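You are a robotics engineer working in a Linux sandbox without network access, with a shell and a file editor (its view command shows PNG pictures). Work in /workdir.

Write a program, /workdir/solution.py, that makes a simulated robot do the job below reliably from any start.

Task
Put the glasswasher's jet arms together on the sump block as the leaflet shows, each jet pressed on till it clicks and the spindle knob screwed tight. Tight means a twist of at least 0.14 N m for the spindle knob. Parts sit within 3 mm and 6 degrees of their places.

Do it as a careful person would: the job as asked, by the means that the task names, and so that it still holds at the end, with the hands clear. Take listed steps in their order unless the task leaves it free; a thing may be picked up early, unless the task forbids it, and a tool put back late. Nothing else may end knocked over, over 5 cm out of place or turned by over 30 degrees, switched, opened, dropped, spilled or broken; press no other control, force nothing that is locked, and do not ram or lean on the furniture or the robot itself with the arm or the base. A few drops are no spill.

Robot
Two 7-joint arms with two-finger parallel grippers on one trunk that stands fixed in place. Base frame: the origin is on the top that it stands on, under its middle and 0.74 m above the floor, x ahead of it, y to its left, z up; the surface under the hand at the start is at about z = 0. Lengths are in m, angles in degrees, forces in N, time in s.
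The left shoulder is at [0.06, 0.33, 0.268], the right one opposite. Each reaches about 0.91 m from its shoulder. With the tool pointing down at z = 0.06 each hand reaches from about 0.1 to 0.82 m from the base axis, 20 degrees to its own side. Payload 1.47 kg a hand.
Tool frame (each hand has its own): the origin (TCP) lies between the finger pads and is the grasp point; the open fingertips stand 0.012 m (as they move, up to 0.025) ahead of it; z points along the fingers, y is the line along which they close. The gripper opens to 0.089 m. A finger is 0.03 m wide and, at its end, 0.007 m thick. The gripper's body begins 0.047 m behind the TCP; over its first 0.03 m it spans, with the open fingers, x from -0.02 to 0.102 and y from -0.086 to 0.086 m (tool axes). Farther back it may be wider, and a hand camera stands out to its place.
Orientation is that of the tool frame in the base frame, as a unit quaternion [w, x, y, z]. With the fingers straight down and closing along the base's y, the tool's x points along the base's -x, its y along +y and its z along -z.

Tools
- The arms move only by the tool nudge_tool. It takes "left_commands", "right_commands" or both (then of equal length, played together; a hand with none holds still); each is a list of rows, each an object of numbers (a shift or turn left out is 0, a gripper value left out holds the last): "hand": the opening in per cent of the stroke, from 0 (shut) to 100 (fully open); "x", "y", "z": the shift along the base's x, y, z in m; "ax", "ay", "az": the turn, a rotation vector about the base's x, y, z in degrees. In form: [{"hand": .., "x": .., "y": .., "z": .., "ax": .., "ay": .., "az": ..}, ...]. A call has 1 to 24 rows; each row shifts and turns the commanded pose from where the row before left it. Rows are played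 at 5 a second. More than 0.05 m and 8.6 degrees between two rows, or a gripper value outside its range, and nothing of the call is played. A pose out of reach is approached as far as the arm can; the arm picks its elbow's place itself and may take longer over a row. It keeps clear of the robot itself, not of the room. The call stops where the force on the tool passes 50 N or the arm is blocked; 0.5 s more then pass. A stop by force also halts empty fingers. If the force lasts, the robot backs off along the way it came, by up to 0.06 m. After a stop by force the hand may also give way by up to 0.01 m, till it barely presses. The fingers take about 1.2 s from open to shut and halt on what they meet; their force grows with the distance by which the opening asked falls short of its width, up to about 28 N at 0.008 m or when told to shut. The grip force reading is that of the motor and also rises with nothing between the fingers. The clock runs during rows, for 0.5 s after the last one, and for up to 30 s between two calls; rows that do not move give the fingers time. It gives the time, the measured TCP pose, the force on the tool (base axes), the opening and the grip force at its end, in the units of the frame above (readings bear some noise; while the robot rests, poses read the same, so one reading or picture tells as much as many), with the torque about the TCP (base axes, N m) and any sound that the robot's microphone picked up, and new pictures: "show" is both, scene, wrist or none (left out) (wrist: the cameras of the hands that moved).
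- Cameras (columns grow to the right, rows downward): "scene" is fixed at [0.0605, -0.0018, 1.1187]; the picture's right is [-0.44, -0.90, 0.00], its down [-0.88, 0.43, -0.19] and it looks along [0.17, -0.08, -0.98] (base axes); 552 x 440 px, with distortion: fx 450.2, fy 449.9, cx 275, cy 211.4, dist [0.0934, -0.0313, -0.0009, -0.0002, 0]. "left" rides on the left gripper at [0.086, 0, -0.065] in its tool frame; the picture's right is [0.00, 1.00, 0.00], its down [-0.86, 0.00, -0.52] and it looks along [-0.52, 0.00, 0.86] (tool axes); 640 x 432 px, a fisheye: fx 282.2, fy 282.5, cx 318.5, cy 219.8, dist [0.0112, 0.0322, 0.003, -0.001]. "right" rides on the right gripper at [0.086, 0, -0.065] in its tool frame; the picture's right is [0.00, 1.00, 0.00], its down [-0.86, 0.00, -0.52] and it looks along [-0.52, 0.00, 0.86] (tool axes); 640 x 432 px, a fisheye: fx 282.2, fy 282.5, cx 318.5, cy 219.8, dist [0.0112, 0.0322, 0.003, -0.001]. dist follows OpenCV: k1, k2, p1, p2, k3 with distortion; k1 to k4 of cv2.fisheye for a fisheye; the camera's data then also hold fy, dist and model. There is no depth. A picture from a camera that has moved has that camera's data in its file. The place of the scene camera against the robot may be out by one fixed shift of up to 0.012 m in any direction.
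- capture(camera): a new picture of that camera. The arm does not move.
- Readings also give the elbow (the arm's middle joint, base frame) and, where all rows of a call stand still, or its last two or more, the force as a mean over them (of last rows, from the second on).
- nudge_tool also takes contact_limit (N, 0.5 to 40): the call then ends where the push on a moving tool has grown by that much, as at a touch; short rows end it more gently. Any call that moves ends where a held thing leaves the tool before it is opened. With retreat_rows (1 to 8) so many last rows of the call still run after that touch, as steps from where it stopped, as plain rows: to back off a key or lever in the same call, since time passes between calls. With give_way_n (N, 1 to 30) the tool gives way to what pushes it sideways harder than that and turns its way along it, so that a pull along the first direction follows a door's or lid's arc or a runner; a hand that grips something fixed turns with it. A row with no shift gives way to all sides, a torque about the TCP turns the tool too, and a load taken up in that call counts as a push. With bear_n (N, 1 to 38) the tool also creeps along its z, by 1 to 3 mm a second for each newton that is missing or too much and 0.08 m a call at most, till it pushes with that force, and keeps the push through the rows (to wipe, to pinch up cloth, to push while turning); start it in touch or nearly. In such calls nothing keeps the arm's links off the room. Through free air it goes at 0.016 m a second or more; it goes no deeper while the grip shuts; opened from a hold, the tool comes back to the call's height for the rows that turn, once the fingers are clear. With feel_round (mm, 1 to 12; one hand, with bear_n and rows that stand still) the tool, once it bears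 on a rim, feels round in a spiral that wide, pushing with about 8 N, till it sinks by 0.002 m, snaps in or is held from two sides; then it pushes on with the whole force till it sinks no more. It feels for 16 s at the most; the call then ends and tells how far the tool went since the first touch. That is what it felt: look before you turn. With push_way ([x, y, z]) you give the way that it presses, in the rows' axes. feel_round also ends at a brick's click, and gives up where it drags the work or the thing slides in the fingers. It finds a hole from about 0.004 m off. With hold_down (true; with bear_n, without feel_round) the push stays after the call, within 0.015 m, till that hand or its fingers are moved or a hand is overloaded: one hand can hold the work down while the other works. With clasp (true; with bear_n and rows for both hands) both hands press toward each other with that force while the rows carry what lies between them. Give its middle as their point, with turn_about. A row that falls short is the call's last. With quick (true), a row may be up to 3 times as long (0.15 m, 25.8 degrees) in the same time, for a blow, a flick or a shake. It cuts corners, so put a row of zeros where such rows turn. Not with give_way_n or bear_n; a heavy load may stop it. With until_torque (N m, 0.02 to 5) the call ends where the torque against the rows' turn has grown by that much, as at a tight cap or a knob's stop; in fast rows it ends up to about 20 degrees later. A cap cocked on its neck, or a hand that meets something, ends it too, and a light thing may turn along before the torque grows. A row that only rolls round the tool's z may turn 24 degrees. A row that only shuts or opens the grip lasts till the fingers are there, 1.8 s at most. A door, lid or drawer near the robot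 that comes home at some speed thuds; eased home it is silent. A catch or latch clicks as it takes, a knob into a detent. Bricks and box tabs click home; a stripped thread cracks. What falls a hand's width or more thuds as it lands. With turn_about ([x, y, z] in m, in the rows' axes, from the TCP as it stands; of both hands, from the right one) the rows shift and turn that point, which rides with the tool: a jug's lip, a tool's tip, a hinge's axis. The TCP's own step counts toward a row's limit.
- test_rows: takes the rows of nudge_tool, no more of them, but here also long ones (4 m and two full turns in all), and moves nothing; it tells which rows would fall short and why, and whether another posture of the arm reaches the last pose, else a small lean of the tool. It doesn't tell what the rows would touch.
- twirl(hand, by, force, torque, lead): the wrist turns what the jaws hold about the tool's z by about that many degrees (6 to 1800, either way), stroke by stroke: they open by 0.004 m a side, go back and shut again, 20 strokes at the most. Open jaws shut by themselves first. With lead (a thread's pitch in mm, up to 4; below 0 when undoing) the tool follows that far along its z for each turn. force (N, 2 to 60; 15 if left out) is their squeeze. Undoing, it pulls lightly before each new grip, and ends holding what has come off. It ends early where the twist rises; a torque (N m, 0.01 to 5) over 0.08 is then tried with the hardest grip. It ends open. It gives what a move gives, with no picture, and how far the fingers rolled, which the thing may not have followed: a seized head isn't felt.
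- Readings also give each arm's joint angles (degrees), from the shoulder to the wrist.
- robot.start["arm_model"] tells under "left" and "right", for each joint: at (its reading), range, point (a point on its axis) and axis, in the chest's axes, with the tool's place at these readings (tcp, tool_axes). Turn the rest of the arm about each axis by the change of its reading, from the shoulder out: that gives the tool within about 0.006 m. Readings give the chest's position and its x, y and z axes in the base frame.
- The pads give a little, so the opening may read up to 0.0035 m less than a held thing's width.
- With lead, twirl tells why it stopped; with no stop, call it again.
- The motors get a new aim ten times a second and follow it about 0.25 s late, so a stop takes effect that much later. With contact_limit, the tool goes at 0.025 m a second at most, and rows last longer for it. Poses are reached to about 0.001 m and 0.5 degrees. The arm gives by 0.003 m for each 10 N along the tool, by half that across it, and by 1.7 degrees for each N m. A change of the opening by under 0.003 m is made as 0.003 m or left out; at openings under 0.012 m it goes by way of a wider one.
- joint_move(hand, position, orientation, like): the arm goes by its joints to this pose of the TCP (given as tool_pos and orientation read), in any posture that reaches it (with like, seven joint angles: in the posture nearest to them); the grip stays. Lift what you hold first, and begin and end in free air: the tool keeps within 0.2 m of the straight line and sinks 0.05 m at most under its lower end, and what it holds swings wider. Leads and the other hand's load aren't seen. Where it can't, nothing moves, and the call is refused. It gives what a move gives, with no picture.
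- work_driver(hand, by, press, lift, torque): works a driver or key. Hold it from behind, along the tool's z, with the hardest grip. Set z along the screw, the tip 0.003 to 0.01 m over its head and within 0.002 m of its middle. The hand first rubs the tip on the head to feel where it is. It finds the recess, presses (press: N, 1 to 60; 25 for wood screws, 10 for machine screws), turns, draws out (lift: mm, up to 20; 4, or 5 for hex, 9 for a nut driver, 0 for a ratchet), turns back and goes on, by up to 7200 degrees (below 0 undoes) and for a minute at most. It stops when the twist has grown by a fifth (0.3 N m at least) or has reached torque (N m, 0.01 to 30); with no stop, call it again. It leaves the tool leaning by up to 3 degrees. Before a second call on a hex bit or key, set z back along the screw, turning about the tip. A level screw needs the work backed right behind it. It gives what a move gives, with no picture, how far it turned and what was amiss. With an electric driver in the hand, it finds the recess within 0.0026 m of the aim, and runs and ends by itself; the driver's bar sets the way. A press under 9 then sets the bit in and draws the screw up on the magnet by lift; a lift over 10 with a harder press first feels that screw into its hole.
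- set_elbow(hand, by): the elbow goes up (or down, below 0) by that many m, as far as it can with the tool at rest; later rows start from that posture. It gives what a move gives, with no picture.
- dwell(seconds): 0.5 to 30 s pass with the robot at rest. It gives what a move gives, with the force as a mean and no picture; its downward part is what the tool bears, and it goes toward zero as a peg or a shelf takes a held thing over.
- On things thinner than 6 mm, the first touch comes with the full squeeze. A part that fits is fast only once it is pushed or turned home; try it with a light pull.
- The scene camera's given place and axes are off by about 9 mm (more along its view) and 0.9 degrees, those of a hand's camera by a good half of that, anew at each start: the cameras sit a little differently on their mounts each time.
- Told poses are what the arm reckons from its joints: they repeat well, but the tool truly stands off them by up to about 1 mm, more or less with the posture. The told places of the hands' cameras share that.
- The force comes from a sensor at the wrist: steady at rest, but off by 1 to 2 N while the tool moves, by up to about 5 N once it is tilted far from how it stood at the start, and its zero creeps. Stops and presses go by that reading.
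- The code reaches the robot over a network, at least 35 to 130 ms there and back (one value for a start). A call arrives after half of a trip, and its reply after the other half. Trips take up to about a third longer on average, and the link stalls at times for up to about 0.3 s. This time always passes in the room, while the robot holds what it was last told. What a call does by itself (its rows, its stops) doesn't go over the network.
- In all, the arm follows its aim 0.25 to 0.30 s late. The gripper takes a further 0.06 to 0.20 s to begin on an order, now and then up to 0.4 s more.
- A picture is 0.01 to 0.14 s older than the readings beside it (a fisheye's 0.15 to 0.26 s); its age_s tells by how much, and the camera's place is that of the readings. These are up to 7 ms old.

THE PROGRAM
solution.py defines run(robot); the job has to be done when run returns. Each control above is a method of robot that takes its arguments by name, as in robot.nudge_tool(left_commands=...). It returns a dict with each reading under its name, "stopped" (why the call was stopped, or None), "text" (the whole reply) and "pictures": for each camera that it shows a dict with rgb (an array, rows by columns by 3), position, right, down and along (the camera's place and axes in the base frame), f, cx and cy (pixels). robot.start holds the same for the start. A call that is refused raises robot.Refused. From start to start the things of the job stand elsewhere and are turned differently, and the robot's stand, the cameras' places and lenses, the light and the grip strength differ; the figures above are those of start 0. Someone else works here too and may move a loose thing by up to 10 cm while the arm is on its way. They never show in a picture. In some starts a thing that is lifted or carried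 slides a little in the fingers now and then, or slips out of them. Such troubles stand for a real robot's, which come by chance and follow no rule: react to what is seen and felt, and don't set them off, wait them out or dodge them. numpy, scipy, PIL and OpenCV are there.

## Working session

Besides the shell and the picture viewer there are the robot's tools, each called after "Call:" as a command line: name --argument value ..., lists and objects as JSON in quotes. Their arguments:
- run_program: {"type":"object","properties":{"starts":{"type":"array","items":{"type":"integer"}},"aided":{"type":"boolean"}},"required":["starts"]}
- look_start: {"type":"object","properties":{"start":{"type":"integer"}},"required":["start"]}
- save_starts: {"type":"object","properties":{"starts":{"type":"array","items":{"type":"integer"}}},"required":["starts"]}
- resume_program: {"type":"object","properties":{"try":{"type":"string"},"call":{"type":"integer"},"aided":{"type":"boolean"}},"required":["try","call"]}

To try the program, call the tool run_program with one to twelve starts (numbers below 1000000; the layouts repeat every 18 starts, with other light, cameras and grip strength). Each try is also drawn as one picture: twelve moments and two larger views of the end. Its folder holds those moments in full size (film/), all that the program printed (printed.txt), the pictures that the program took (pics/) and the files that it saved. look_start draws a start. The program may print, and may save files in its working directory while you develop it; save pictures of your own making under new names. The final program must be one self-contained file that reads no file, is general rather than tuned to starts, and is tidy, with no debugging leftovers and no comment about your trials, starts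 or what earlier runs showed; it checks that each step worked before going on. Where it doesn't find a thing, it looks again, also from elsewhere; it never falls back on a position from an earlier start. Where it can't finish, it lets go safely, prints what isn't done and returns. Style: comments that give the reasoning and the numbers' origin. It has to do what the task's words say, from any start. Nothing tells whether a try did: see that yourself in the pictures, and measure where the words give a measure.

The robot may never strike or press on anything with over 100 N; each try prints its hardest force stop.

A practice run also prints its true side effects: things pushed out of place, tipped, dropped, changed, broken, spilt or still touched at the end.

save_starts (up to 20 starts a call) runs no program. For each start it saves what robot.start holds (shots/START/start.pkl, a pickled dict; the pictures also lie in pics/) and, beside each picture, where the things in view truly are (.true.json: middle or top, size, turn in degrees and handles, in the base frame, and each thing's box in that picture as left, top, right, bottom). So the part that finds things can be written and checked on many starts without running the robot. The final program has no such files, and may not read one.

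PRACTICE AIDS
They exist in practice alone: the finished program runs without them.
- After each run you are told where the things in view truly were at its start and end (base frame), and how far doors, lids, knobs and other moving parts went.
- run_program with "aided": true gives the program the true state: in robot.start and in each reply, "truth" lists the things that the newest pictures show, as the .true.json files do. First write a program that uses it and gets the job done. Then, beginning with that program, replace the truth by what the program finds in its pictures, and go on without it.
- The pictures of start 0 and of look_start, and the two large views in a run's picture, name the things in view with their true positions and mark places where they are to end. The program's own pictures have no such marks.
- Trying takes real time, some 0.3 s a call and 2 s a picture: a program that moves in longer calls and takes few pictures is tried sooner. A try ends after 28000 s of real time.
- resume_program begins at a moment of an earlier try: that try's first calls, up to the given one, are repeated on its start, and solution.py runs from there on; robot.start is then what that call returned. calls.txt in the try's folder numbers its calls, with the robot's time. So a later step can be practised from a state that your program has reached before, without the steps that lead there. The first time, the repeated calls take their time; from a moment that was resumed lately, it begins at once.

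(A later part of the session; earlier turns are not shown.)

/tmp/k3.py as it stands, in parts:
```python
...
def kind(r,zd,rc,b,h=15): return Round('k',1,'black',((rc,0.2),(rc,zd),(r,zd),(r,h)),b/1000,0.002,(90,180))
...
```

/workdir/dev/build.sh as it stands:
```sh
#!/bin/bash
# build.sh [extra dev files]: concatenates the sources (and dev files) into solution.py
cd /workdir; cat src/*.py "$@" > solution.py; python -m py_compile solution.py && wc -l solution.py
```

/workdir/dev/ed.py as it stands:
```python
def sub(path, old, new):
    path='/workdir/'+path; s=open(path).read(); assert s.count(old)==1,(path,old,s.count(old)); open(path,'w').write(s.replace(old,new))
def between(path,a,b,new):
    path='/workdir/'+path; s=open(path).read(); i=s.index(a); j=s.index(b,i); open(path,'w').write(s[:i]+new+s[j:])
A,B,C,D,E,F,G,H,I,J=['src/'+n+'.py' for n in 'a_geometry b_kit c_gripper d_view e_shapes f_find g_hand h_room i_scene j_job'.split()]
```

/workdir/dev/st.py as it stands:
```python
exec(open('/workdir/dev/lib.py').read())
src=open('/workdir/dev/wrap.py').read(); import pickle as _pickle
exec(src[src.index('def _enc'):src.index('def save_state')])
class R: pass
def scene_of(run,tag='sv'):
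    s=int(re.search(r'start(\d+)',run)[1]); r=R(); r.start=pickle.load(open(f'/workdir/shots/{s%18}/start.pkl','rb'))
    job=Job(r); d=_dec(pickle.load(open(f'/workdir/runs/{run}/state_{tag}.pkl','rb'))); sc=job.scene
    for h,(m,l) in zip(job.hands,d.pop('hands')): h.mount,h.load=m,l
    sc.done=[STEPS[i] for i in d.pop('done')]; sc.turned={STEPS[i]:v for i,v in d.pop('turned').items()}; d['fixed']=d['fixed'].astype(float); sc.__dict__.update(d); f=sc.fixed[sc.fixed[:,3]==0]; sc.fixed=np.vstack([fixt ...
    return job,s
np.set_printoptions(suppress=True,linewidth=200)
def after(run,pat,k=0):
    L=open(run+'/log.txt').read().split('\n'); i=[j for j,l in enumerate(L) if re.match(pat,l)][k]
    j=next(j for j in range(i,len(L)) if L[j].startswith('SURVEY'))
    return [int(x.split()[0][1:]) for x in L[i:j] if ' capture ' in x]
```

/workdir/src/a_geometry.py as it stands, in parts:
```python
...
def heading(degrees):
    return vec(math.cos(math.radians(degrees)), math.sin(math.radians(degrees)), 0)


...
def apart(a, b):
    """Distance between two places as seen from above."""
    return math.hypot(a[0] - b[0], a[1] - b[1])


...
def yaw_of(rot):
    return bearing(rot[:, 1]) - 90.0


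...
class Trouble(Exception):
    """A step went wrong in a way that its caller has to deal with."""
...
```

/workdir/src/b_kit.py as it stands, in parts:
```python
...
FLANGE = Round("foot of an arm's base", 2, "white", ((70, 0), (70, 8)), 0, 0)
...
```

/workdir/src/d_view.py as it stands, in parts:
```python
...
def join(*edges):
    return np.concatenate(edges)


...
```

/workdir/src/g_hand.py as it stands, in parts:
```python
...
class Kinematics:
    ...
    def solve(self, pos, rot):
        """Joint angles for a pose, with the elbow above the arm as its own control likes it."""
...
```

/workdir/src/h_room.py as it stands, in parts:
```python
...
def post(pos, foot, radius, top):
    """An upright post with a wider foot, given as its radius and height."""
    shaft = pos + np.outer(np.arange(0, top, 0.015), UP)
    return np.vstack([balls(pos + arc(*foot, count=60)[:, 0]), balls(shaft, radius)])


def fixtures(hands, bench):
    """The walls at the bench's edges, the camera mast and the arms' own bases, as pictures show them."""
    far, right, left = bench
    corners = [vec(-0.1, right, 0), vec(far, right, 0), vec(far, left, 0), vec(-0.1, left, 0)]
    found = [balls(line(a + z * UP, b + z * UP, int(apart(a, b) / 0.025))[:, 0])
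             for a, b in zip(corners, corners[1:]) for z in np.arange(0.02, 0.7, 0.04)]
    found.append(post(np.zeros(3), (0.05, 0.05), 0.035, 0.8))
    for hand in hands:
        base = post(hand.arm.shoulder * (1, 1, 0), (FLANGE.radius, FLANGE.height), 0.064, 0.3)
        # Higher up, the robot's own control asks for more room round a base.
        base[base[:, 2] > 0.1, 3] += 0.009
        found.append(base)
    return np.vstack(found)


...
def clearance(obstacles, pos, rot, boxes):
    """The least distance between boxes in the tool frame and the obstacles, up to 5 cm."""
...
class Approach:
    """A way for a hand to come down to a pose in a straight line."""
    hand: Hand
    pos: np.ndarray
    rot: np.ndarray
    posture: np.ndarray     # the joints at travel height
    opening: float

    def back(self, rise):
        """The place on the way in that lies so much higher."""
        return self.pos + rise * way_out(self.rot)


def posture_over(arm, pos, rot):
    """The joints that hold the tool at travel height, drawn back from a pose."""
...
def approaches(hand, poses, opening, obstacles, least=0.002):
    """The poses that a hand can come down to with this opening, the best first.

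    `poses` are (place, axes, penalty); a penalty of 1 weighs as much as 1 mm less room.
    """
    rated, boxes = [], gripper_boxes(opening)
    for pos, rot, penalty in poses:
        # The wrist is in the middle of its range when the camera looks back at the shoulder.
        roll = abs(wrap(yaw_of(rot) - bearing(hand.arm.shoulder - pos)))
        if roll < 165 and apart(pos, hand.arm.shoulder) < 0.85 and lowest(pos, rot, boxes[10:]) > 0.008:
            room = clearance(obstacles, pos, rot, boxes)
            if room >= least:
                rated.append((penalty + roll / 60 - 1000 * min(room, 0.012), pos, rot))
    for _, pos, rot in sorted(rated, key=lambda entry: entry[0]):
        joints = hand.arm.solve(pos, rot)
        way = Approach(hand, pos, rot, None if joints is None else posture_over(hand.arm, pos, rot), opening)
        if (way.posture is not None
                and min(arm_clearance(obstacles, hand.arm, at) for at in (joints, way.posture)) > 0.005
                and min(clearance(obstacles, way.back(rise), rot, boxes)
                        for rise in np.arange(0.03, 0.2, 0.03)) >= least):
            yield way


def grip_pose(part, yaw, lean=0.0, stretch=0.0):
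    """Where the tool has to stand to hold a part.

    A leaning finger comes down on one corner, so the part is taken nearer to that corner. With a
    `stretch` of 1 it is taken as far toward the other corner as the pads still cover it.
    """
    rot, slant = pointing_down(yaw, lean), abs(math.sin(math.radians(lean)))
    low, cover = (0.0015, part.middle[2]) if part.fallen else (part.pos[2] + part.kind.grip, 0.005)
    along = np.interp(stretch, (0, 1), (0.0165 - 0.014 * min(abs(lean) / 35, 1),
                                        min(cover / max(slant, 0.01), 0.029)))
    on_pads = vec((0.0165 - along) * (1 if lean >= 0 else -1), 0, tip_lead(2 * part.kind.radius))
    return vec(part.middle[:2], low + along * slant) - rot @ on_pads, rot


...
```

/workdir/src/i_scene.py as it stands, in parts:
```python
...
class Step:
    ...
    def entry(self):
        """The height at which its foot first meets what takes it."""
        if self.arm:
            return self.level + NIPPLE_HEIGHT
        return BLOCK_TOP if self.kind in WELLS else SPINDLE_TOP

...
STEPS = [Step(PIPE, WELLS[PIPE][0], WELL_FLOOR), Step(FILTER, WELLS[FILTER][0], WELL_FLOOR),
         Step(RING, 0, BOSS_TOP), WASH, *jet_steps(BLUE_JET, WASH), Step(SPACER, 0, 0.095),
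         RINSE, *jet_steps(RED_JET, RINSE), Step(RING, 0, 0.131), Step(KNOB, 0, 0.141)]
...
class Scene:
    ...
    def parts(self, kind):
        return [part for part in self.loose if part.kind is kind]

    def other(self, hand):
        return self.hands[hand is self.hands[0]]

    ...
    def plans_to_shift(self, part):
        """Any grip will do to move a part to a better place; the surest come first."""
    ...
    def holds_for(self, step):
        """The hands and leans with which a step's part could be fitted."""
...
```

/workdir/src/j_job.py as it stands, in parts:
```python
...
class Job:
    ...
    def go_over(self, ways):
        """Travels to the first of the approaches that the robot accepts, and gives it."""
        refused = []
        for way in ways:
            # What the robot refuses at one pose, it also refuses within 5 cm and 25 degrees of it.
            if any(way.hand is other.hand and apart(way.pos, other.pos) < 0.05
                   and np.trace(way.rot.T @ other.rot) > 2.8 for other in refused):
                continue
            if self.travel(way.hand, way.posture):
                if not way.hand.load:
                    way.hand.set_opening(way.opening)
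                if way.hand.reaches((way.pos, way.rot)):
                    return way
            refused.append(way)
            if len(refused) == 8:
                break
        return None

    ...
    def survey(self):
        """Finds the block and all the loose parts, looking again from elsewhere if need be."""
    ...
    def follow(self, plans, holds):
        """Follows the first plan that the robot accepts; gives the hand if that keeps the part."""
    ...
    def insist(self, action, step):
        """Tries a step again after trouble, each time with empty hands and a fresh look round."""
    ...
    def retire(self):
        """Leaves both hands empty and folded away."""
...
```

```bash
cd /workdir; cp -r src src_bak10; python - <<'E'
exec(open('/workdir/dev/ed.py').read())
sub(H,'''        base = post(hand.arm.shoulder * (1, 1, 0), (FLANGE.radius, FLANGE.height), 0.064, 0.3)
        # Higher up, the robot's own control asks for more room round a base.
        base[base[:, 2] > 0.1, 3] += 0.009
''','''        # A base is 64 mm in radius, but the robot's own control keeps 6 to 9 mm away from it.
        base = post(hand.arm.shoulder * (1, 1, 0), (FLANGE.radius, FLANGE.height), 0.070, 0.3)
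        base[base[:, 2] > 0.1, 3] += 0.003
''')
sub(H,'''    opening: float

    def back''','''    opening: float
    room: float             # between the hand and the nearest obstacle, up to 12 mm

    def back''')
sub(H,'''            room = clearance(obstacles, pos, rot, boxes)
            if room >= least:
                rated.append((penalty + roll / 60 - 1000 * min(room, 0.012), pos, rot))
    for _, pos, rot in sorted(rated, key=lambda entry: entry[0]):
        joints = hand.arm.solve(pos, rot)
        way = Approach(hand, pos, rot, None if joints is None else posture_over(hand.arm, pos, rot), opening)
''','''            room = min(clearance(obstacles, pos, rot, boxes), 0.012)
            if room >= least:
                rated.append((penalty + roll / 60 - 1000 * room, pos, rot, room))
    for _, pos, rot, room in sorted(rated, key=lambda entry: entry[0]):
        joints = hand.arm.solve(pos, rot)
        posture = None if joints is None else posture_over(hand.arm, pos, rot)
        way = Approach(hand, pos, rot, posture, opening, room)
''')
sub(H,'''    A leaning finger comes down on one corner, so the part is taken nearer to that corner. With a
    `stretch` of 1 it is taken as far toward the other corner as the pads still cover it.
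''','''    A leaning finger comes down on one corner, so the part is taken nearer to that corner. With a
    `stretch` of 1 it is taken as far toward the other corner as the pads still cover it, and a
    little lower to make up for that.
''')
sub(H,'''    along = np.interp(stretch, (0, 1), (0.0165''','''    low = np.interp(stretch, (0.5, 1), (low, max(low - 0.0015, 0.0005)))
    along = np.interp(stretch, (0, 1), (0.0165''')
sub(J,'''            # What the robot refuses at one pose, it also refuses within 5 cm and 25 degrees of it.
            if any(way.hand is other.hand and apart(way.pos, other.pos) < 0.05
                   and np.trace(way.rot.T @ other.rot) > 2.8 for other in refused):
''','''            # Where the robot has refused a pose, one within 5 cm and 25 degrees needs more room.
            if any(way.hand is other.hand and apart(way.pos, other.pos) < 0.05 and way.room < other.room + 0.0008
                   and np.trace(way.rot.T @ other.rot) > 2.8 for other in refused):
''')
E
dev/build.sh; cat > dev/t_base2.py <<'E'
exec(open('/workdir/dev/st.py').read())
job,s=scene_of('050_start150','2'); sc=job.scene
base=sc.hands[1].arm.shoulder*(1,1,0); jet=[q for q in sc.loose if q.pos[0]<0.14][0]
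for d in (0.096,0.093,0.091,0.089,0.087):
    jet.pos=base+d*heading(44.5); out=[]
    for part,ways,lean in sc.plans_to_shift(jet):
        seen=set()
        for w in ways:
            k=(round(w.opening,4),round(w.pos[2],4))
            if k not in seen: seen.add(k); out.append('%s%d y%.0f o%.0f z%.1f r%.1f'%(w.hand.side[0],lean,yaw_of(w.rot),w.opening*1e3,w.pos[2]*1e3,w.room*1e3))
    print(d,' | '.join(out))
E
python dev/t_base2.py
```

```text
2235 solution.py
0.096 l28 y-140 o22 z32.1 r3.7 | r28 y-140 o22 z32.1 r3.7 | l33 y-140 o22 z32.2 r3.5 | r33 y-140 o22 z32.2 r3.5 | l-55 y40 o28 z30.0 r8.6 | l-55 y40 o22 z30.0 r8.3 | l22 y-140 o22 z30.1 r3.9 | l28 y-140 o22 z30.6 r6.1 | r28 y-140 o22 z30.6 r6.1 | l33 y-140 o22 z30.7 r5.9 | r33 y-140 o22 z30.7 r5.9 | l-55 y40 o28 z30.0 r8.6 | l-55 y40 o22 z30.0 r8.3 | l-55 y40 o22 z28.5 r10.4
0.093 l-55 y40 o28 z30.0 r5.7 | l-55 y40 o22 z30.0 r5.3 | l28 y-140 o22 z30.6 r3.1 | l33 y-140 o22 z30.7 r2.9 | r33 y-140 o22 z30.7 r2.9 | l-55 y40 o28 z30.0 r5.7 | l-55 y40 o22 z30.0 r5.3 | l-55 y40 o22 z28.5 r7.4
0.091 l-55 y40 o28 z30.0 r3.7 | l-55 y40 o22 z30.0 r3.3 | l-55 y40 o28 z30.0 r3.7 | l-55 y40 o22 z30.0 r3.3 | l-55 y40 o22 z28.5 r5.4
0.089 l-55 y40 o22 z30.0 r2.4 | l-55 y40 o22 z28.5 r3.4
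0.087 
```

```bash
cd /workdir; python - <<'E'
exec(open('/workdir/dev/ed.py').read())
sub(H,'''        # A base is 64 mm in radius, but the robot's own control keeps 6 to 9 mm away from it.
        base = post(hand.arm.shoulder * (1, 1, 0), (FLANGE.radius, FLANGE.height), 0.070, 0.3)
        base[base[:, 2] > 0.1, 3] += 0.003
''','''        # A base is 64 mm in radius, but the robot's own control keeps off it, and more so higher up.
        base = post(hand.arm.shoulder * (1, 1, 0), (FLANGE.radius, FLANGE.height), 0.068, 0.3)
        base[base[:, 2] > 0.1, 3] += 0.005
''')
E
dev/build.sh; python dev/t_base2.py; cat > dev/x17.py <<'E'

def run(robot):
    # survey, then shift the parts that stand nearest to a base or the mast
    job = Job(robot); sc = job.scene
    job.survey()
    posts = [h.arm.shoulder for h in job.hands] + [np.zeros(3)]
    near = [p for p in sc.loose if min(apart(p.pos, q) for q in posts) < 0.105]
    for part in near:
        step = [s for s in STEPS if s.kind is part.kind][-1]; where = part.pos
        print('STEP 99', part.kind.name, part.pos.round(3))
        def shift(step):
            holds = sc.holds_for(step)
            for _ in range(3):
                p = [p for p in sc.parts(step.kind) if apart(p.pos, where) < 0.02]
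                if not p: return
                job.follow(sc.plans_to_shift(p[0]), holds)
            if [p for p in sc.parts(step.kind) if apart(p.pos, where) < 0.02]: raise Trouble('still there')
        print('SHIFTED', job.insist(shift, step))
    job.retire()
E
dev/build.sh dev/x17.py dev/wrap.py dev/wrap2.py
```

```text
2235 solution.py
0.096 l28 y-140 o28 z32.1 r3.7 | l28 y-140 o22 z32.1 r3.4 | r28 y-140 o22 z32.1 r5.7 | l33 y-140 o28 z32.2 r3.4 | l33 y-140 o22 z32.2 r3.1 | r33 y-140 o28 z32.2 r3.4 | r33 y-140 o22 z32.2 r3.1 | l-55 y40 o28 z30.0 r10.6 | l-55 y40 o22 z30.0 r10.3 | l22 y-140 o22 z30.1 r3.9 | l28 y-140 o28 z32.1 r3.7 | l28 y-140 o22 z32.1 r3.4 | l28 y-140 o22 z30.6 r8.1 | r28 y-140 o22 z30.6 r8.1 | l33 y-140 o28 z32.2 r3.4 | l33 y-140 o22 z32.2 r3.1 | l33 y-140 o22 z30.7 r7.9 | r33 y-140 o28 z32.2 r3.4 | r33 y-140 o22 z32.2 r3.1 | r33 y-140 o22 z30.7 r7.9 | l-55 y40 o28 z30.0 r10.6 | l-55 y40 o22 z30.0 r10.3 | l-55 y50 o22 z28.5 r12.0
0.093 l28 y-140 o22 z32.1 r2.8 | l33 y-140 o22 z32.2 r2.5 | r33 y-140 o22 z32.2 r2.5 | l-55 y40 o28 z30.0 r7.7 | l-55 y40 o22 z30.0 r7.3 | l28 y-140 o22 z30.6 r5.1 | l33 y-140 o22 z30.7 r4.9 | r33 y-140 o22 z30.7 r4.9 | l-55 y40 o28 z30.0 r7.7 | l-55 y40 o22 z30.0 r7.3 | l-55 y40 o22 z28.5 r9.4
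0.091 l-55 y40 o28 z30.0 r5.7 | l-55 y40 o22 z30.0 r5.3 | l28 y-140 o22 z30.6 r3.1 | l33 y-140 o22 z30.7 r2.9 | r33 y-140 o22 z30.7 r2.9 | l-55 y40 o28 z30.0 r5.7 | l-55 y40 o22 z30.0 r5.3 | l-55 y40 o22 z28.5 r7.4
0.089 l-55 y40 o28 z30.0 r3.7 | l-55 y40 o22 z30.0 r3.3 | l-55 y40 o28 z30.0 r3.7 | l-55 y40 o22 z30.0 r3.3 | l-55 y40 o22 z28.5 r5.4
0.087 l-55 y40 o22 z30.0 r2.4 | l-55 y40 o22 z28.5 r3.5
2383 solution.py
```

Call:
run_program --starts '[150,132,114,78,134,121]' --aided true

```text
start 150: the program ran to its end; ended at 97 s after 64 calls; force stops 0; side effects: none; picture: runs/054_start150/film.png
truly, at the start (base frame, m): filter middle [0.53, -0.538, 0.025], turned -137.0 degrees; overflow pipe middle [0.217, -0.581, 0.026], turned -107.0 degrees; slip ring middle [0.277, 0.034, 0.005], turned 43.0 degrees; slip ring middle [0.212, 0.154, 0.005], turned 19.0 degrees; wash arm middle [0.42, 0.312, 0.014], turned 79.0 degrees; spacer middle [0.303, -0.378, 0.011], turned 36.0 degrees; rinse arm middle [0.336, 0.248, 0.011], turned -91.0 degrees; blue jet middle [0.443, -0.188, 0.009], turned -161.0 degrees; blue jet middle [0.45, 0.056, 0.009], turned -10.0 degrees; blue jet middle [0.229, -0.027, 0.009], turned -7.0 degrees; blue jet middle [0.174, -0.07, 0.009], turned -142.0 degrees; blue jet middle [0.442, -0.059, 0.009], turned 135.0 degrees; blue jet middle [0.159, 0.065, 0.009], turned 164.0 degrees; red jet middle [0.431, -0.348, 0.009], turned -77.0 degrees; red jet middle [0.125, -0.266, 0.009], turned -145.0 degrees; spindle knob middle [0.522, -0.438, 0.008], turned 125.0 degrees
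truly, at the end (base frame, m): filter middle [0.53, -0.538, 0.025], turned -137.0 degrees; overflow pipe middle [0.217, -0.581, 0.026], turned -107.0 degrees; slip ring middle [0.277, 0.034, 0.005], turned 43.0 degrees; slip ring middle [0.212, 0.154, 0.005], turned 19.0 degrees; wash arm middle [0.42, 0.312, 0.014], turned 79.0 degrees; spacer middle [0.303, -0.378, 0.011], turned 36.0 degrees; rinse arm middle [0.336, 0.248, 0.011], turned -91.0 degrees; blue jet middle [0.443, -0.188, 0.009], turned -161.0 degrees; blue jet middle [0.45, 0.056, 0.009], turned -10.0 degrees; blue jet middle [0.229, -0.027, 0.009], turned -7.0 degrees; blue jet middle [0.174, -0.07, 0.009], turned -142.0 degrees; blue jet middle [0.442, -0.059, 0.009], turned 135.0 degrees; blue jet middle [0.159, 0.065, 0.009], turned 164.0 degrees; red jet middle [0.431, -0.348, 0.009], turned -77.0 degrees; red jet middle [0.119, 0.001, 0.009], turned 115.0 degrees; spindle knob middle [0.522, -0.438, 0.008], turned 125.0 degrees

start 132: the program ran to its end; ended at 501 s after 345 calls; force stops 0; side effects: none; picture: runs/054_start132/film.png
truly, at the start (base frame, m): filter middle [0.53, -0.538, 0.025], turned -137.0 degrees; overflow pipe middle [0.217, -0.581, 0.026], turned -107.0 degrees; slip ring middle [0.277, 0.034, 0.005], turned 43.0 degrees; slip ring middle [0.212, 0.154, 0.005], turned 19.0 degrees; wash arm middle [0.42, 0.312, 0.014], turned 79.0 degrees; spacer middle [0.303, -0.378, 0.011], turned 36.0 degrees; rinse arm middle [0.336, 0.248, 0.011], turned -91.0 degrees; blue jet middle [0.443, -0.188, 0.009], turned -161.0 degrees; blue jet middle [0.45, 0.056, 0.009], turned -10.0 degrees; blue jet middle [0.229, -0.027, 0.009], turned -7.0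 degrees; blue jet middle [0.174, -0.07, 0.009], turned -142.0 degrees; blue jet middle [0.442, -0.059, 0.009], turned 135.0 degrees; blue jet middle [0.159, 0.065, 0.009], turned 164.0 degrees; red jet middle [0.431, -0.348, 0.009], turned -77.0 degrees; red jet middle [0.125, -0.266, 0.009], turned -145.0 degrees; spindle knob middle [0.522, -0.438, 0.008], turned 125.0 degrees
truly, at the end (base frame, m): filter middle [0.53, -0.538, 0.025], turned -137.0 degrees; overflow pipe middle [0.217, -0.581, 0.026], turned -107.0 degrees; slip ring middle [0.277, 0.034, 0.005], turned 43.0 degrees; slip ring middle [0.212, 0.154, 0.005], turned 19.0 degrees; wash arm middle [0.42, 0.312, 0.014], turned 79.0 degrees; spacer middle [0.303, -0.378, 0.011], turned 36.0 degrees; rinse arm middle [0.336, 0.248, 0.011], turned -91.0 degrees; blue jet middle [0.443, -0.188, 0.009], turned -161.0 degrees; blue jet middle [0.45, 0.056, 0.009], turned -10.0 degrees; blue jet middle [0.229, -0.027, 0.009], turned -7.0 degrees; blue jet middle [0.174, -0.07, 0.009], turned -142.0 degrees; blue jet middle [0.442, -0.059, 0.009], turned 135.0 degrees; blue jet middle [0.159, 0.065, 0.009], turned 164.0 degrees; red jet middle [0.431, -0.348, 0.009], turned -77.0 degrees; red jet middle [0.359, 0.0, 0.009], turned 130.0 degrees; spindle knob middle [0.522, -0.438, 0.008], turned 125.0 degrees

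start 114: the program ran to its end; ended at 123 s after 78 calls; force stops 0; side effects: none; picture: runs/054_start114/film.png
truly, at the start (base frame, m): filter middle [0.53, -0.538, 0.025], turned -137.0 degrees; overflow pipe middle [0.217, -0.581, 0.026], turned -107.0 degrees; slip ring middle [0.277, 0.034, 0.005], turned 43.0 degrees; slip ring middle [0.212, 0.154, 0.005], turned 19.0 degrees; wash arm middle [0.42, 0.312, 0.014], turned 79.0 degrees; spacer middle [0.303, -0.378, 0.011], turned 36.0 degrees; rinse arm middle [0.336, 0.248, 0.011], turned -91.0 degrees; blue jet middle [0.443, -0.188, 0.009], turned -161.0 degrees; blue jet middle [0.45, 0.056, 0.009], turned -10.0 degrees; blue jet middle [0.229, -0.027, 0.009], turned -7.0 degrees; blue jet middle [0.174, -0.07, 0.009], turned -142.0 degrees; blue jet middle [0.442, -0.059, 0.009], turned 135.0 degrees; blue jet middle [0.159, 0.065, 0.009], turned 164.0 degrees; red jet middle [0.431, -0.348, 0.009], turned -77.0 degrees; red jet middle [0.125, -0.266, 0.009], turned -145.0 degrees; spindle knob middle [0.522, -0.438, 0.008], turned 125.0 degrees
truly, at the end (base frame, m): filter middle [0.53, -0.538, 0.025], turned -137.0 degrees; overflow pipe middle [0.217, -0.581, 0.026], turned -107.0 degrees; slip ring middle [0.277, 0.034, 0.005], turned 43.0 degrees; slip ring middle [0.212, 0.154, 0.005], turned 19.0 degrees; wash arm middle [0.42, 0.312, 0.014], turned 79.0 degrees; spacer middle [0.303, -0.378, 0.011], turned 36.0 degrees; rinse arm middle [0.336, 0.248, 0.011], turned -91.0 degrees; blue jet middle [0.443, -0.188, 0.009], turned -161.0 degrees; blue jet middle [0.45, 0.056, 0.009], turned -10.0 degrees; blue jet middle [0.229, -0.027, 0.009], turned -7.0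 degrees; blue jet middle [0.174, -0.07, 0.009], turned -142.0 degrees; blue jet middle [0.442, -0.059, 0.009], turned 135.0 degrees; blue jet middle [0.159, 0.065, 0.009], turned 164.0 degrees; red jet middle [0.431, -0.348, 0.009], turned -77.0 degrees; red jet middle [0.39, 0.0, 0.009], turned 145.0 degrees; spindle knob middle [0.522, -0.438, 0.008], turned 125.0 degrees

start 78: the program ran to its end; ended at 102 s after 64 calls; force stops 0; side effects: none; picture: runs/054_start78/film.png
truly, at the start (base frame, m): filter middle [0.53, -0.538, 0.025], turned -137.0 degrees; overflow pipe middle [0.217, -0.581, 0.026], turned -107.0 degrees; slip ring middle [0.277, 0.034, 0.005], turned 43.0 degrees; slip ring middle [0.212, 0.154, 0.005], turned 19.0 degrees; wash arm middle [0.42, 0.312, 0.014], turned 79.0 degrees; spacer middle [0.303, -0.378, 0.011], turned 36.0 degrees; rinse arm middle [0.336, 0.248, 0.011], turned -91.0 degrees; blue jet middle [0.443, -0.188, 0.009], turned -161.0 degrees; blue jet middle [0.45, 0.056, 0.009], turned -10.0 degrees; blue jet middle [0.229, -0.027, 0.009], turned -7.0 degrees; blue jet middle [0.174, -0.07, 0.009], turned -142.0 degrees; blue jet middle [0.442, -0.059, 0.009], turned 135.0 degrees; blue jet middle [0.159, 0.065, 0.009], turned 164.0 degrees; red jet middle [0.431, -0.348, 0.009], turned -77.0 degrees; red jet middle [0.125, -0.266, 0.009], turned -145.0 degrees; spindle knob middle [0.522, -0.438, 0.008], turned 125.0 degrees
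truly, at the end (base frame, m): filter middle [0.53, -0.538, 0.025], turned -137.0 degrees; overflow pipe middle [0.217, -0.581, 0.026], turned -107.0 degrees; slip ring middle [0.277, 0.034, 0.005], turned 43.0 degrees; slip ring middle [0.212, 0.154, 0.005], turned 19.0 degrees; wash arm middle [0.42, 0.312, 0.014], turned 79.0 degrees; spacer middle [0.303, -0.378, 0.011], turned 36.0 degrees; rinse arm middle [0.336, 0.248, 0.011], turned -91.0 degrees; blue jet middle [0.443, -0.188, 0.009], turned -161.0 degrees; blue jet middle [0.45, 0.056, 0.009], turned -10.0 degrees; blue jet middle [0.229, -0.027, 0.009], turned -7.0 degrees; blue jet middle [0.174, -0.07, 0.009], turned -142.0 degrees; blue jet middle [0.442, -0.059, 0.009], turned 135.0 degrees; blue jet middle [0.159, 0.065, 0.009], turned 164.0 degrees; red jet middle [0.431, -0.348, 0.009], turned -77.0 degrees; red jet middle [0.12, 0.001, 0.009], turned 115.0 degrees; spindle knob middle [0.522, -0.438, 0.008], turned 125.0 degrees

start 134: the program ran to its end; ended at 123 s after 79 calls; force stops 0; side effects: none; picture: runs/054_start134/film.png
truly, at the start (base frame, m): filter middle [0.39, -0.383, 0.025], turned 60.0 degrees; overflow pipe middle [0.304, -0.361, 0.026], turned -154.0 degrees; slip ring middle [0.259, 0.234, 0.005], turned 123.0 degrees; slip ring middle [0.355, 0.115, 0.005], turned 8.0 degrees; wash arm middle [0.559, 0.322, 0.014], turned 28.0 degrees; spacer middle [0.117, -0.407, 0.011], turned 76.0 degrees; rinse arm middle [0.352, 0.289, 0.011], turned -90.0 degrees; blue jet middle [0.182, -0.321, 0.009], turned -144.0 degrees; blue jet middle [0.183, -0.133, 0.009], turned 40.0 degrees; blue jet middle [0.041, -0.079, 0.009], turned -115.0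 degrees; blue jet middle [0.427, -0.118, 0.009], turned -81.0 degrees; blue jet middle [0.284, 0.345, 0.009], turned 106.0 degrees; blue jet middle [0.344, -0.007, 0.009], turned -152.0 degrees; red jet middle [0.289, -0.413, 0.009], turned 94.0 degrees; red jet middle [0.318, -0.317, 0.009], turned 24.0 degrees; spindle knob middle [0.286, -0.488, 0.008], turned 26.0 degrees
truly, at the end (base frame, m): filter middle [0.39, -0.383, 0.025], turned 60.0 degrees; overflow pipe middle [0.304, -0.361, 0.026], turned -154.0 degrees; slip ring middle [0.259, 0.234, 0.005], turned 123.0 degrees; slip ring middle [0.355, 0.115, 0.005], turned 8.0 degrees; wash arm middle [0.559, 0.322, 0.014], turned 28.0 degrees; spacer middle [0.15, 0.121, 0.011], turned 172.0 degrees; rinse arm middle [0.352, 0.289, 0.011], turned -90.0 degrees; blue jet middle [0.182, -0.321, 0.009], turned -144.0 degrees; blue jet middle [0.183, -0.133, 0.009], turned 40.0 degrees; blue jet middle [0.54, -0.42, 0.009], turned -69.0 degrees; blue jet middle [0.427, -0.118, 0.009], turned -81.0 degrees; blue jet middle [0.284, 0.345, 0.009], turned 106.0 degrees; blue jet middle [0.344, -0.007, 0.009], turned -152.0 degrees; red jet middle [0.289, -0.413, 0.009], turned 94.0 degrees; red jet middle [0.318, -0.317, 0.009], turned 24.0 degrees; spindle knob middle [0.286, -0.488, 0.008], turned 26.0 degrees

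start 121: the program ran to its end; ended at 107 s after 79 calls; force stops 0; side effects: none; picture: runs/054_start121/film.png
truly, at the start (base frame, m): filter middle [0.376, -0.566, 0.025], turned -16.0 degrees; overflow pipe middle [0.381, -0.645, 0.026], turned -24.0 degrees; slip ring middle [0.179, -0.122, 0.005], turned -157.0 degrees; slip ring middle [0.245, -0.091, 0.005], turned 36.0 degrees; wash arm middle [0.473, 0.183, 0.014], turned 73.0 degrees; spacer middle [0.307, -0.623, 0.011], turned -100.0 degrees; rinse arm middle [0.243, 0.081, 0.011], turned 82.0 degrees; blue jet middle [0.304, -0.038, 0.009], turned 171.0 degrees; blue jet middle [0.346, -0.134, 0.009], turned 53.0 degrees; blue jet middle [0.397, -0.327, 0.009], turned -149.0 degrees; blue jet middle [0.154, -0.296, 0.009], turned 111.0 degrees; blue jet middle [0.368, 0.137, 0.009], turned 161.0 degrees; blue jet middle [0.326, 0.042, 0.009], turned 134.0 degrees; red jet middle [0.247, -0.166, 0.009], turned 141.0 degrees; red jet middle [0.2, -0.479, 0.009], turned -100.0 degrees; spindle knob middle [0.103, -0.455, 0.008], turned -95.0 degrees
truly, at the end (base frame, m): filter middle [0.376, -0.566, 0.025], turned -16.0 degrees; overflow pipe middle [0.381, -0.645, 0.026], turned -24.0 degrees; slip ring middle [0.179, -0.122, 0.005], turned -157.0 degrees; slip ring middle [0.245, -0.091, 0.005], turned 36.0 degrees; wash arm middle [0.473, 0.183, 0.014], turned 73.0 degrees; spacer middle [0.307, -0.623, 0.011], turned -100.0 degrees; rinse arm middle [0.243, 0.081, 0.011], turned 82.0 degrees; blue jet middle [0.304, -0.038, 0.009], turned 171.0 degrees; blue jet middle [0.346, -0.134, 0.009], turned 53.0 degrees; blue jet middle [0.397, -0.327, 0.009],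 turned -149.0 degrees; blue jet middle [0.42, 0.361, 0.009], turned -4.0 degrees; blue jet middle [0.368, 0.137, 0.009], turned 161.0 degrees; blue jet middle [0.326, 0.042, 0.009], turned 134.0 degrees; red jet middle [0.247, -0.166, 0.009], turned 141.0 degrees; red jet middle [0.2, -0.479, 0.009], turned -100.0 degrees; spindle knob middle [0.103, -0.455, 0.008], turned -95.0 degrees
```

```bash
cd /workdir; for r in runs/054*; do echo == $r; grep "^STEP\|^PICK\|^SHIFTED\|^Trouble\|^LEFT\|would fall\|Traceback\|hand=0" $r/log.txt | cut -c1-175; done
```

```text
== runs/054_start114
STEP 99 red jet [ 0.128 -0.266  0.   ]
PICK red jet left [ 0.128 -0.266  0.   ] tilt 0 yaw -140 lean 28
  #47 test_rows left {'rows': '2 x-28.2 y-22.3 z-68'}: left hand would fall short: row 2 (row 2: the arm would meet the robot's body; short by 0.022 m and 0.0 degrees; no clea
PICK red jet left [ 0.126 -0.266  0.   ] tilt 0 yaw 40 lean -55
  #55 test_rows left {'rows': '2 x-26.8 y-22.4 z-68'}: left hand would fall short: row 2 (row 2: the arm would meet the robot's body; short by 0.016 m and 0.0 degrees; another
  #59 test_rows left {'rows': '8 x-99.6 y-83.6 z-260'}: left hand would fall short: row 8 (row 8: the arm would meet the robot's body; short by 0.014 m and 0.0 degrees; anothe
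PICK red jet left [ 0.125 -0.267  0.   ] tilt 0 yaw -140 lean 28
  #69 nudge l {'rows': '1  hand=0'} -> [130.6, -262.2, 30.9] F[-0.8, 0.4, 0.1] T[-0.06, -0.08, 0.05] w16.0 g27 t107  
LEFT AT [0.39 0.   0.  ] 0
SHIFTED True
== runs/054_start121
STEP 99 blue jet [ 0.158 -0.294 -0.   ]
  #43 test_rows left {'rows': '7 x-90.4 y-52.3 z-258.3'}: left hand would fall short: row 4, 5, 6, 7 (row 4: the arm would meet the other arm; short by 0.03 m and 0.0 degrees;
  #46 test_rows left {'rows': '7 x-90.4 y-52.3 z-258.3'}: left hand would fall short: row 4, 5, 6, 7 (row 4: the arm would meet the other arm; short by 0.017 m and 0.0 degrees
  #49 test_rows left {'rows': '8 x-82.9 y-98.8 z-257.9'}: left hand would fall short: row 8 (row 8: the arm would meet the robot's body; short by 0.021 m and 0.0 degrees; anot
PICK blue jet left [ 0.158 -0.294 -0.   ] tilt 0 yaw -120 lean 28
  #56 test_rows left {'rows': '2 x-20.5 y-30.4 z-68'}: left hand would fall short: row 2 (row 2: the arm would meet the robot's body; short by 0.024 m and 0.0 degrees; no clea
  #60 test_rows left {'rows': '7 x-90.4 y-52.3 z-258.3'}: left hand would fall short: row 4, 5, 6, 7 (row 4: the arm would meet the other arm; short by 0.034 m and 0.0 degrees
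PICK blue jet left [ 0.154 -0.295 -0.   ] tilt 0 yaw -140 lean 28
  #70 nudge l {'rows': '1  hand=0'} -> [156.4, -294.3, 31.4] F[0.0, -0.1, 0.2] T[0.01, 0.01, -0.05] w17.9 g28 t91  
LEFT AT [0.42 0.36 0.  ] 0
SHIFTED True
== runs/054_start132
STEP 99 red jet [ 0.126 -0.266  0.   ]
PICK red jet left [ 0.126 -0.266  0.   ] tilt 0 yaw 40 lean -55
  #46 test_rows left {'rows': '2 x-27.3 y-21.6 z-68'}: left hand would fall short: row 2 (row 2: the arm would meet the robot's body; short by 0.013 m and 0.0 degrees; another
PICK red jet left [ 0.125 -0.266  0.   ] tilt 0 yaw 40 lean -55
  #54 test_rows left {'rows': '2 x-26 y-21.9 z-68'}: left hand would fall short: row 2 (row 2: the arm would meet the robot's body; short by 0.014 m and 0.0 degrees; another p
PICK red jet left [ 0.125 -0.266  0.   ] tilt 0 yaw 40 lean -55
  #62 test_rows left {'rows': '2 x-26.2 y-21.8 z-68'}: left hand would fall short: row 2 (row 2: the arm would meet the robot's body; short by 0.014 m and 0.0 degrees; another
Trouble: still there.
PICK red jet left [ 0.127 -0.264  0.   ] tilt 0 yaw -140 lean 28
Trouble: the fingers met something beside the red jet.
  #154 test_rows left {'rows': '8 x-98.8 y-83 z-257.9'}: left hand would fall short: row 8 (row 8: the arm would meet the robot's body; short by 0.021 m and 0.0 degrees; anoth
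  #157 test_rows left {'rows': '8 x-98.7 y-82.9 z-257.8'}: left hand would fall short: row 8 (row 8: the arm would meet the robot's body; short by 0.021 m and 0.0 degrees; ano
  #163 test_rows right {'rows': '8 x-98.7 y-82.8 z-257.8'}: right hand would fall short: row 8 (row 8: the arm would meet the robot's body; short by 0.023 m and 0.0 degrees; a
PICK red jet left [ 0.126 -0.265  0.   ] tilt 0 yaw 40 lean -55
  #173 test_rows left {'rows': '2 x-27.3 y-22.6 z-68'}: left hand would fall short: row 2 (row 2: the arm would meet the robot's body; short by 0.013 m and 0.0 degrees; anothe
PICK red jet left [ 0.125 -0.266  0.   ] tilt 0 yaw 40 lean -55
  #181 test_rows left {'rows': '2 x-26.1 y-21.9 z-68'}: left hand would fall short: row 2 (row 2: the arm would meet the robot's body; short by 0.014 m and 0.0 degrees; anothe
PICK red jet left [ 0.125 -0.266  0.   ] tilt 0 yaw 40 lean -55
  #189 test_rows left {'rows': '2 x-26.2 y-21.8 z-68'}: left hand would fall short: row 2 (row 2: the arm would meet the robot's body; short by 0.014 m and 0.0 degrees; anothe
Trouble: still there.
  #232 test_rows left {'rows': '8 x-98.8 y-83 z-257.9'}: left hand would fall short: row 8 (row 8: the arm would meet the robot's body; short by 0.021 m and 0.0 degrees; anoth
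  #235 test_rows left {'rows': '8 x-98.7 y-82.9 z-257.8'}: left hand would fall short: row 8 (row 8: the arm would meet the robot's body; short by 0.021 m and 0.0 degrees; ano
  #241 test_rows right {'rows': '8 x-98.7 y-82.8 z-257.8'}: right hand would fall short: row 8 (row 8: the arm would meet the robot's body; short by 0.023 m and 0.0 degrees; a
PICK red jet left [ 0.126 -0.266  0.   ] tilt 0 yaw 40 lean -55
  #251 test_rows left {'rows': '2 x-27.5 y-22.3 z-68'}: left hand would fall short: row 2 (row 2: the arm would meet the robot's body; short by 0.014 m and 0.0 degrees; anothe
PICK red jet left [ 0.125 -0.266  0.   ] tilt 0 yaw 40 lean -55
  #259 test_rows left {'rows': '2 x-26.3 y-22 z-68'}: left hand would fall short: row 2 (row 2: the arm would meet the robot's body; short by 0.014 m and 0.0 degrees; another 
PICK red jet left [ 0.125 -0.266  0.   ] tilt 0 yaw 40 lean -55
  #267 test_rows left {'rows': '2 x-26 y-22 z-68'}: left hand would fall short: row 2 (row 2: the arm would meet the robot's body; short by 0.014 m and 0.0 degrees; another po
Trouble: still there.
PICK red jet left [ 0.127 -0.265  0.   ] tilt 0 yaw -140 lean 28
  #314 test_rows left {'rows': '2 x-27.4 y-22.4 z-68'}: left hand would fall short: row 2 (row 2: the arm would meet the robot's body; short by 0.02 m and 0.0 degrees; another
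PICK red jet left [ 0.125 -0.265  0.   ] tilt 0 yaw 40 lean -55
  #322 test_rows left {'rows': '2 x-26.7 y-22.5 z-68'}: left hand would fall short: row 2 (row 2: the arm would meet the robot's body; short by 0.014 m and 0.0 degrees; anothe
  #326 test_rows left {'rows': '8 x-99.6 y-83.6 z-260'}: left hand would fall short: row 8 (row 8: the arm would meet the robot's body; short by 0.014 m and 0.0 degrees; anoth
PICK red jet left [ 0.125 -0.266  0.   ] tilt 0 yaw -140 lean 28
  #336 nudge l {'rows': '1  hand=0'} -> [130.8, -261.1, 30.8] F[-0.1, -1.3, 0.1] T[0.18, -0.03, -0.05] w16.0 g28 t485  
LEFT AT [ 0.36 -0.    0.  ] 0
SHIFTED True
== runs/054_start134
STEP 99 spacer [ 0.118 -0.407  0.   ]
PICK spacer right [ 0.118 -0.407  0.   ] tilt 0 yaw -230 lean 28
  #49 nudge r {'rows': '1  hand=0'} -> [119.6, -410.8, 34.2] F[0.1, 0.1, 0.2] T[-0.02, 0.02, 0.01] w25.6 g28 t75  
LEFT AT [0.151 0.121 0.   ] 0
SHIFTED True
STEP 99 blue jet [ 0.045 -0.079 -0.   ]
PICK blue jet right [ 0.045 -0.079 -0.   ] tilt 0 yaw -240 lean -0
  #69 nudge r {'rows': '1  hand=0'} -> [44.8, -84.4, 27.7] F[0.1, 0.4, 0.0] T[-0.06, 0.0, 0.0] w18.0 g28 t105  
LEFT AT [ 0.541 -0.42   0.   ] 0
SHIFTED True
== runs/054_start150
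STEP 99 red jet [ 0.13  -0.265  0.   ]
  #43 test_rows left {'rows': '8 x-98.9 y-83 z-257.9'}: left hand would fall short: row 8 (row 8: the arm would meet the robot's body; short by 0.021 m and 0.0 degrees; anothe
PICK red jet left [ 0.13  -0.265  0.   ] tilt 0 yaw -140 lean 28
  #53 nudge l {'rows': '1  hand=0'} -> [130.1, -262.6, 31.5] F[-0.9, 0.3, 0.1] T[-0.04, -0.13, 0.07] w16.0 g28 t79  
LEFT AT [ 0.12 -0.    0.  ] 0
SHIFTED True
== runs/054_start78
STEP 99 red jet [ 0.127 -0.264  0.   ]
  #43 test_rows left {'rows': '8 x-98.9 y-83 z-257.9'}: left hand would fall short: row 8 (row 8: the arm would meet the robot's body; short by 0.023 m and 0.0 degrees; no cle
PICK red jet left [ 0.127 -0.264  0.   ] tilt 0 yaw -140 lean 28
  #53 nudge l {'rows': '1  hand=0'} -> [129.7, -262.4, 31.9] F[0.4, 0.0, 0.3] T[0.01, 0.01, -0.03] w16.0 g27 t84  
LEFT AT [ 0.121 -0.     0.   ] 0
SHIFTED True
```

```bash
cd /workdir; n=$(grep -n "fingers met" runs/054_start132/log.txt | head -1 | cut -d: -f1); sed -n "$((n-14)),$((n+1))p" runs/054_start132/log.txt | cut -c1-330
```

```text
  #102 joint l {'position': [0.411, 0.137, 0.33]} -> [410.3, 137.0, 329.8] F[0.1, -0.8, 0.2] T[0.11, 0.0, -0.02] w88.8 g0 t156  
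  #103 joint l {'position': [0.229, -0.178, 0.29]} -> [230.2, -177.9, 290.2] F[-0.3, -0.9, -0.2] T[0.11, -0.03, -0.03] w88.8 g0 t159  
  #104 nudge l {'rows': '1  hand=24'} -> [229.1, -178.6, 290.0] F[-0.4, -0.9, -0.4] T[0.08, -0.03, -0.02] w21.6 g0 t161  
PICK red jet left [ 0.127 -0.264  0.   ] tilt 0 yaw -140 lean 28
  #106 nudge l {'rows': '6 x-72.8 y-61.1 z-189.9'} -> [156.6, -239.8, 99.7] F[-0.2, -0.9, -0.2] T[0.09, -0.02, -0.03] w21.6 g0 t163  
  #107 nudge l {'rows': '1 '} -> [156.2, -239.4, 99.5] F[0.0, -0.9, -0.1] T[0.1, 0.0, -0.04] w21.6 g0 t164  
  #108 capture left
FIT fit_loose red jet d[-1.5 -1.   0. ] r[0. 0. 0.] at [ 125.4 -265.2    0. ] yaw 0.0 worth 0.82 
FIT rate_by_outline red jet d[1.2 0.9 0. ] r[0. 0. 0.] at [ 125.4 -265.1   -0. ] yaw 0.0 worth 0.81 
FIT rate_by_outline red jet d[0.6 0.5 0. ] r[0. 0. 0.] at [ 121.2 -268.9    7.8] yaw 42.0 worth 0.51 
FIT rate_by_outline red jet d[ 0.  -0.2  0. ] r[0. 0. 0.] at [ 121.1 -268.3   12.5] yaw 36.0 worth 0.59 
FIT rate_by_outline red jet d[0.3 0.2 0. ] r[0. 0. 0.] at [ 128.2 -262.7   17.1] yaw 0.0 worth 0.54 
  #110 nudge l {'rows': '2 x-19.9 y-16.4 z-47.9'} -> [137.1, -256.6, 52.2] F[-0.2, -0.8, 0.0] T[0.09, -0.02, -0.02] w21.6 g0 t166  
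  #111 nudge l {'contact_limit': 5, 'rows': '1 x-7.7 y-6.5 z-20.1'} -> [135.7, -256.6, 50.8] F[-0.2, -1.0, -0.2] T[0.11, -0.02, -0.03] w21.6 g0 t167  {'left hand out of reach, approached as far as the arm can': "row 1 (row 1: the arm would meet the robot's body; short by 0.021 m and 0.0 degrees)"}
Trouble: the fingers met something beside the red jet.
  #112 nudge l {'rows': '7 x+91.3 y+77.4 z+239.2'} -> [226.7, -178.6, 289.7] F[-0.4, -1.2, -0.5] T[0.12, -0.05, -0.04] w21.6 g0 t169  
```

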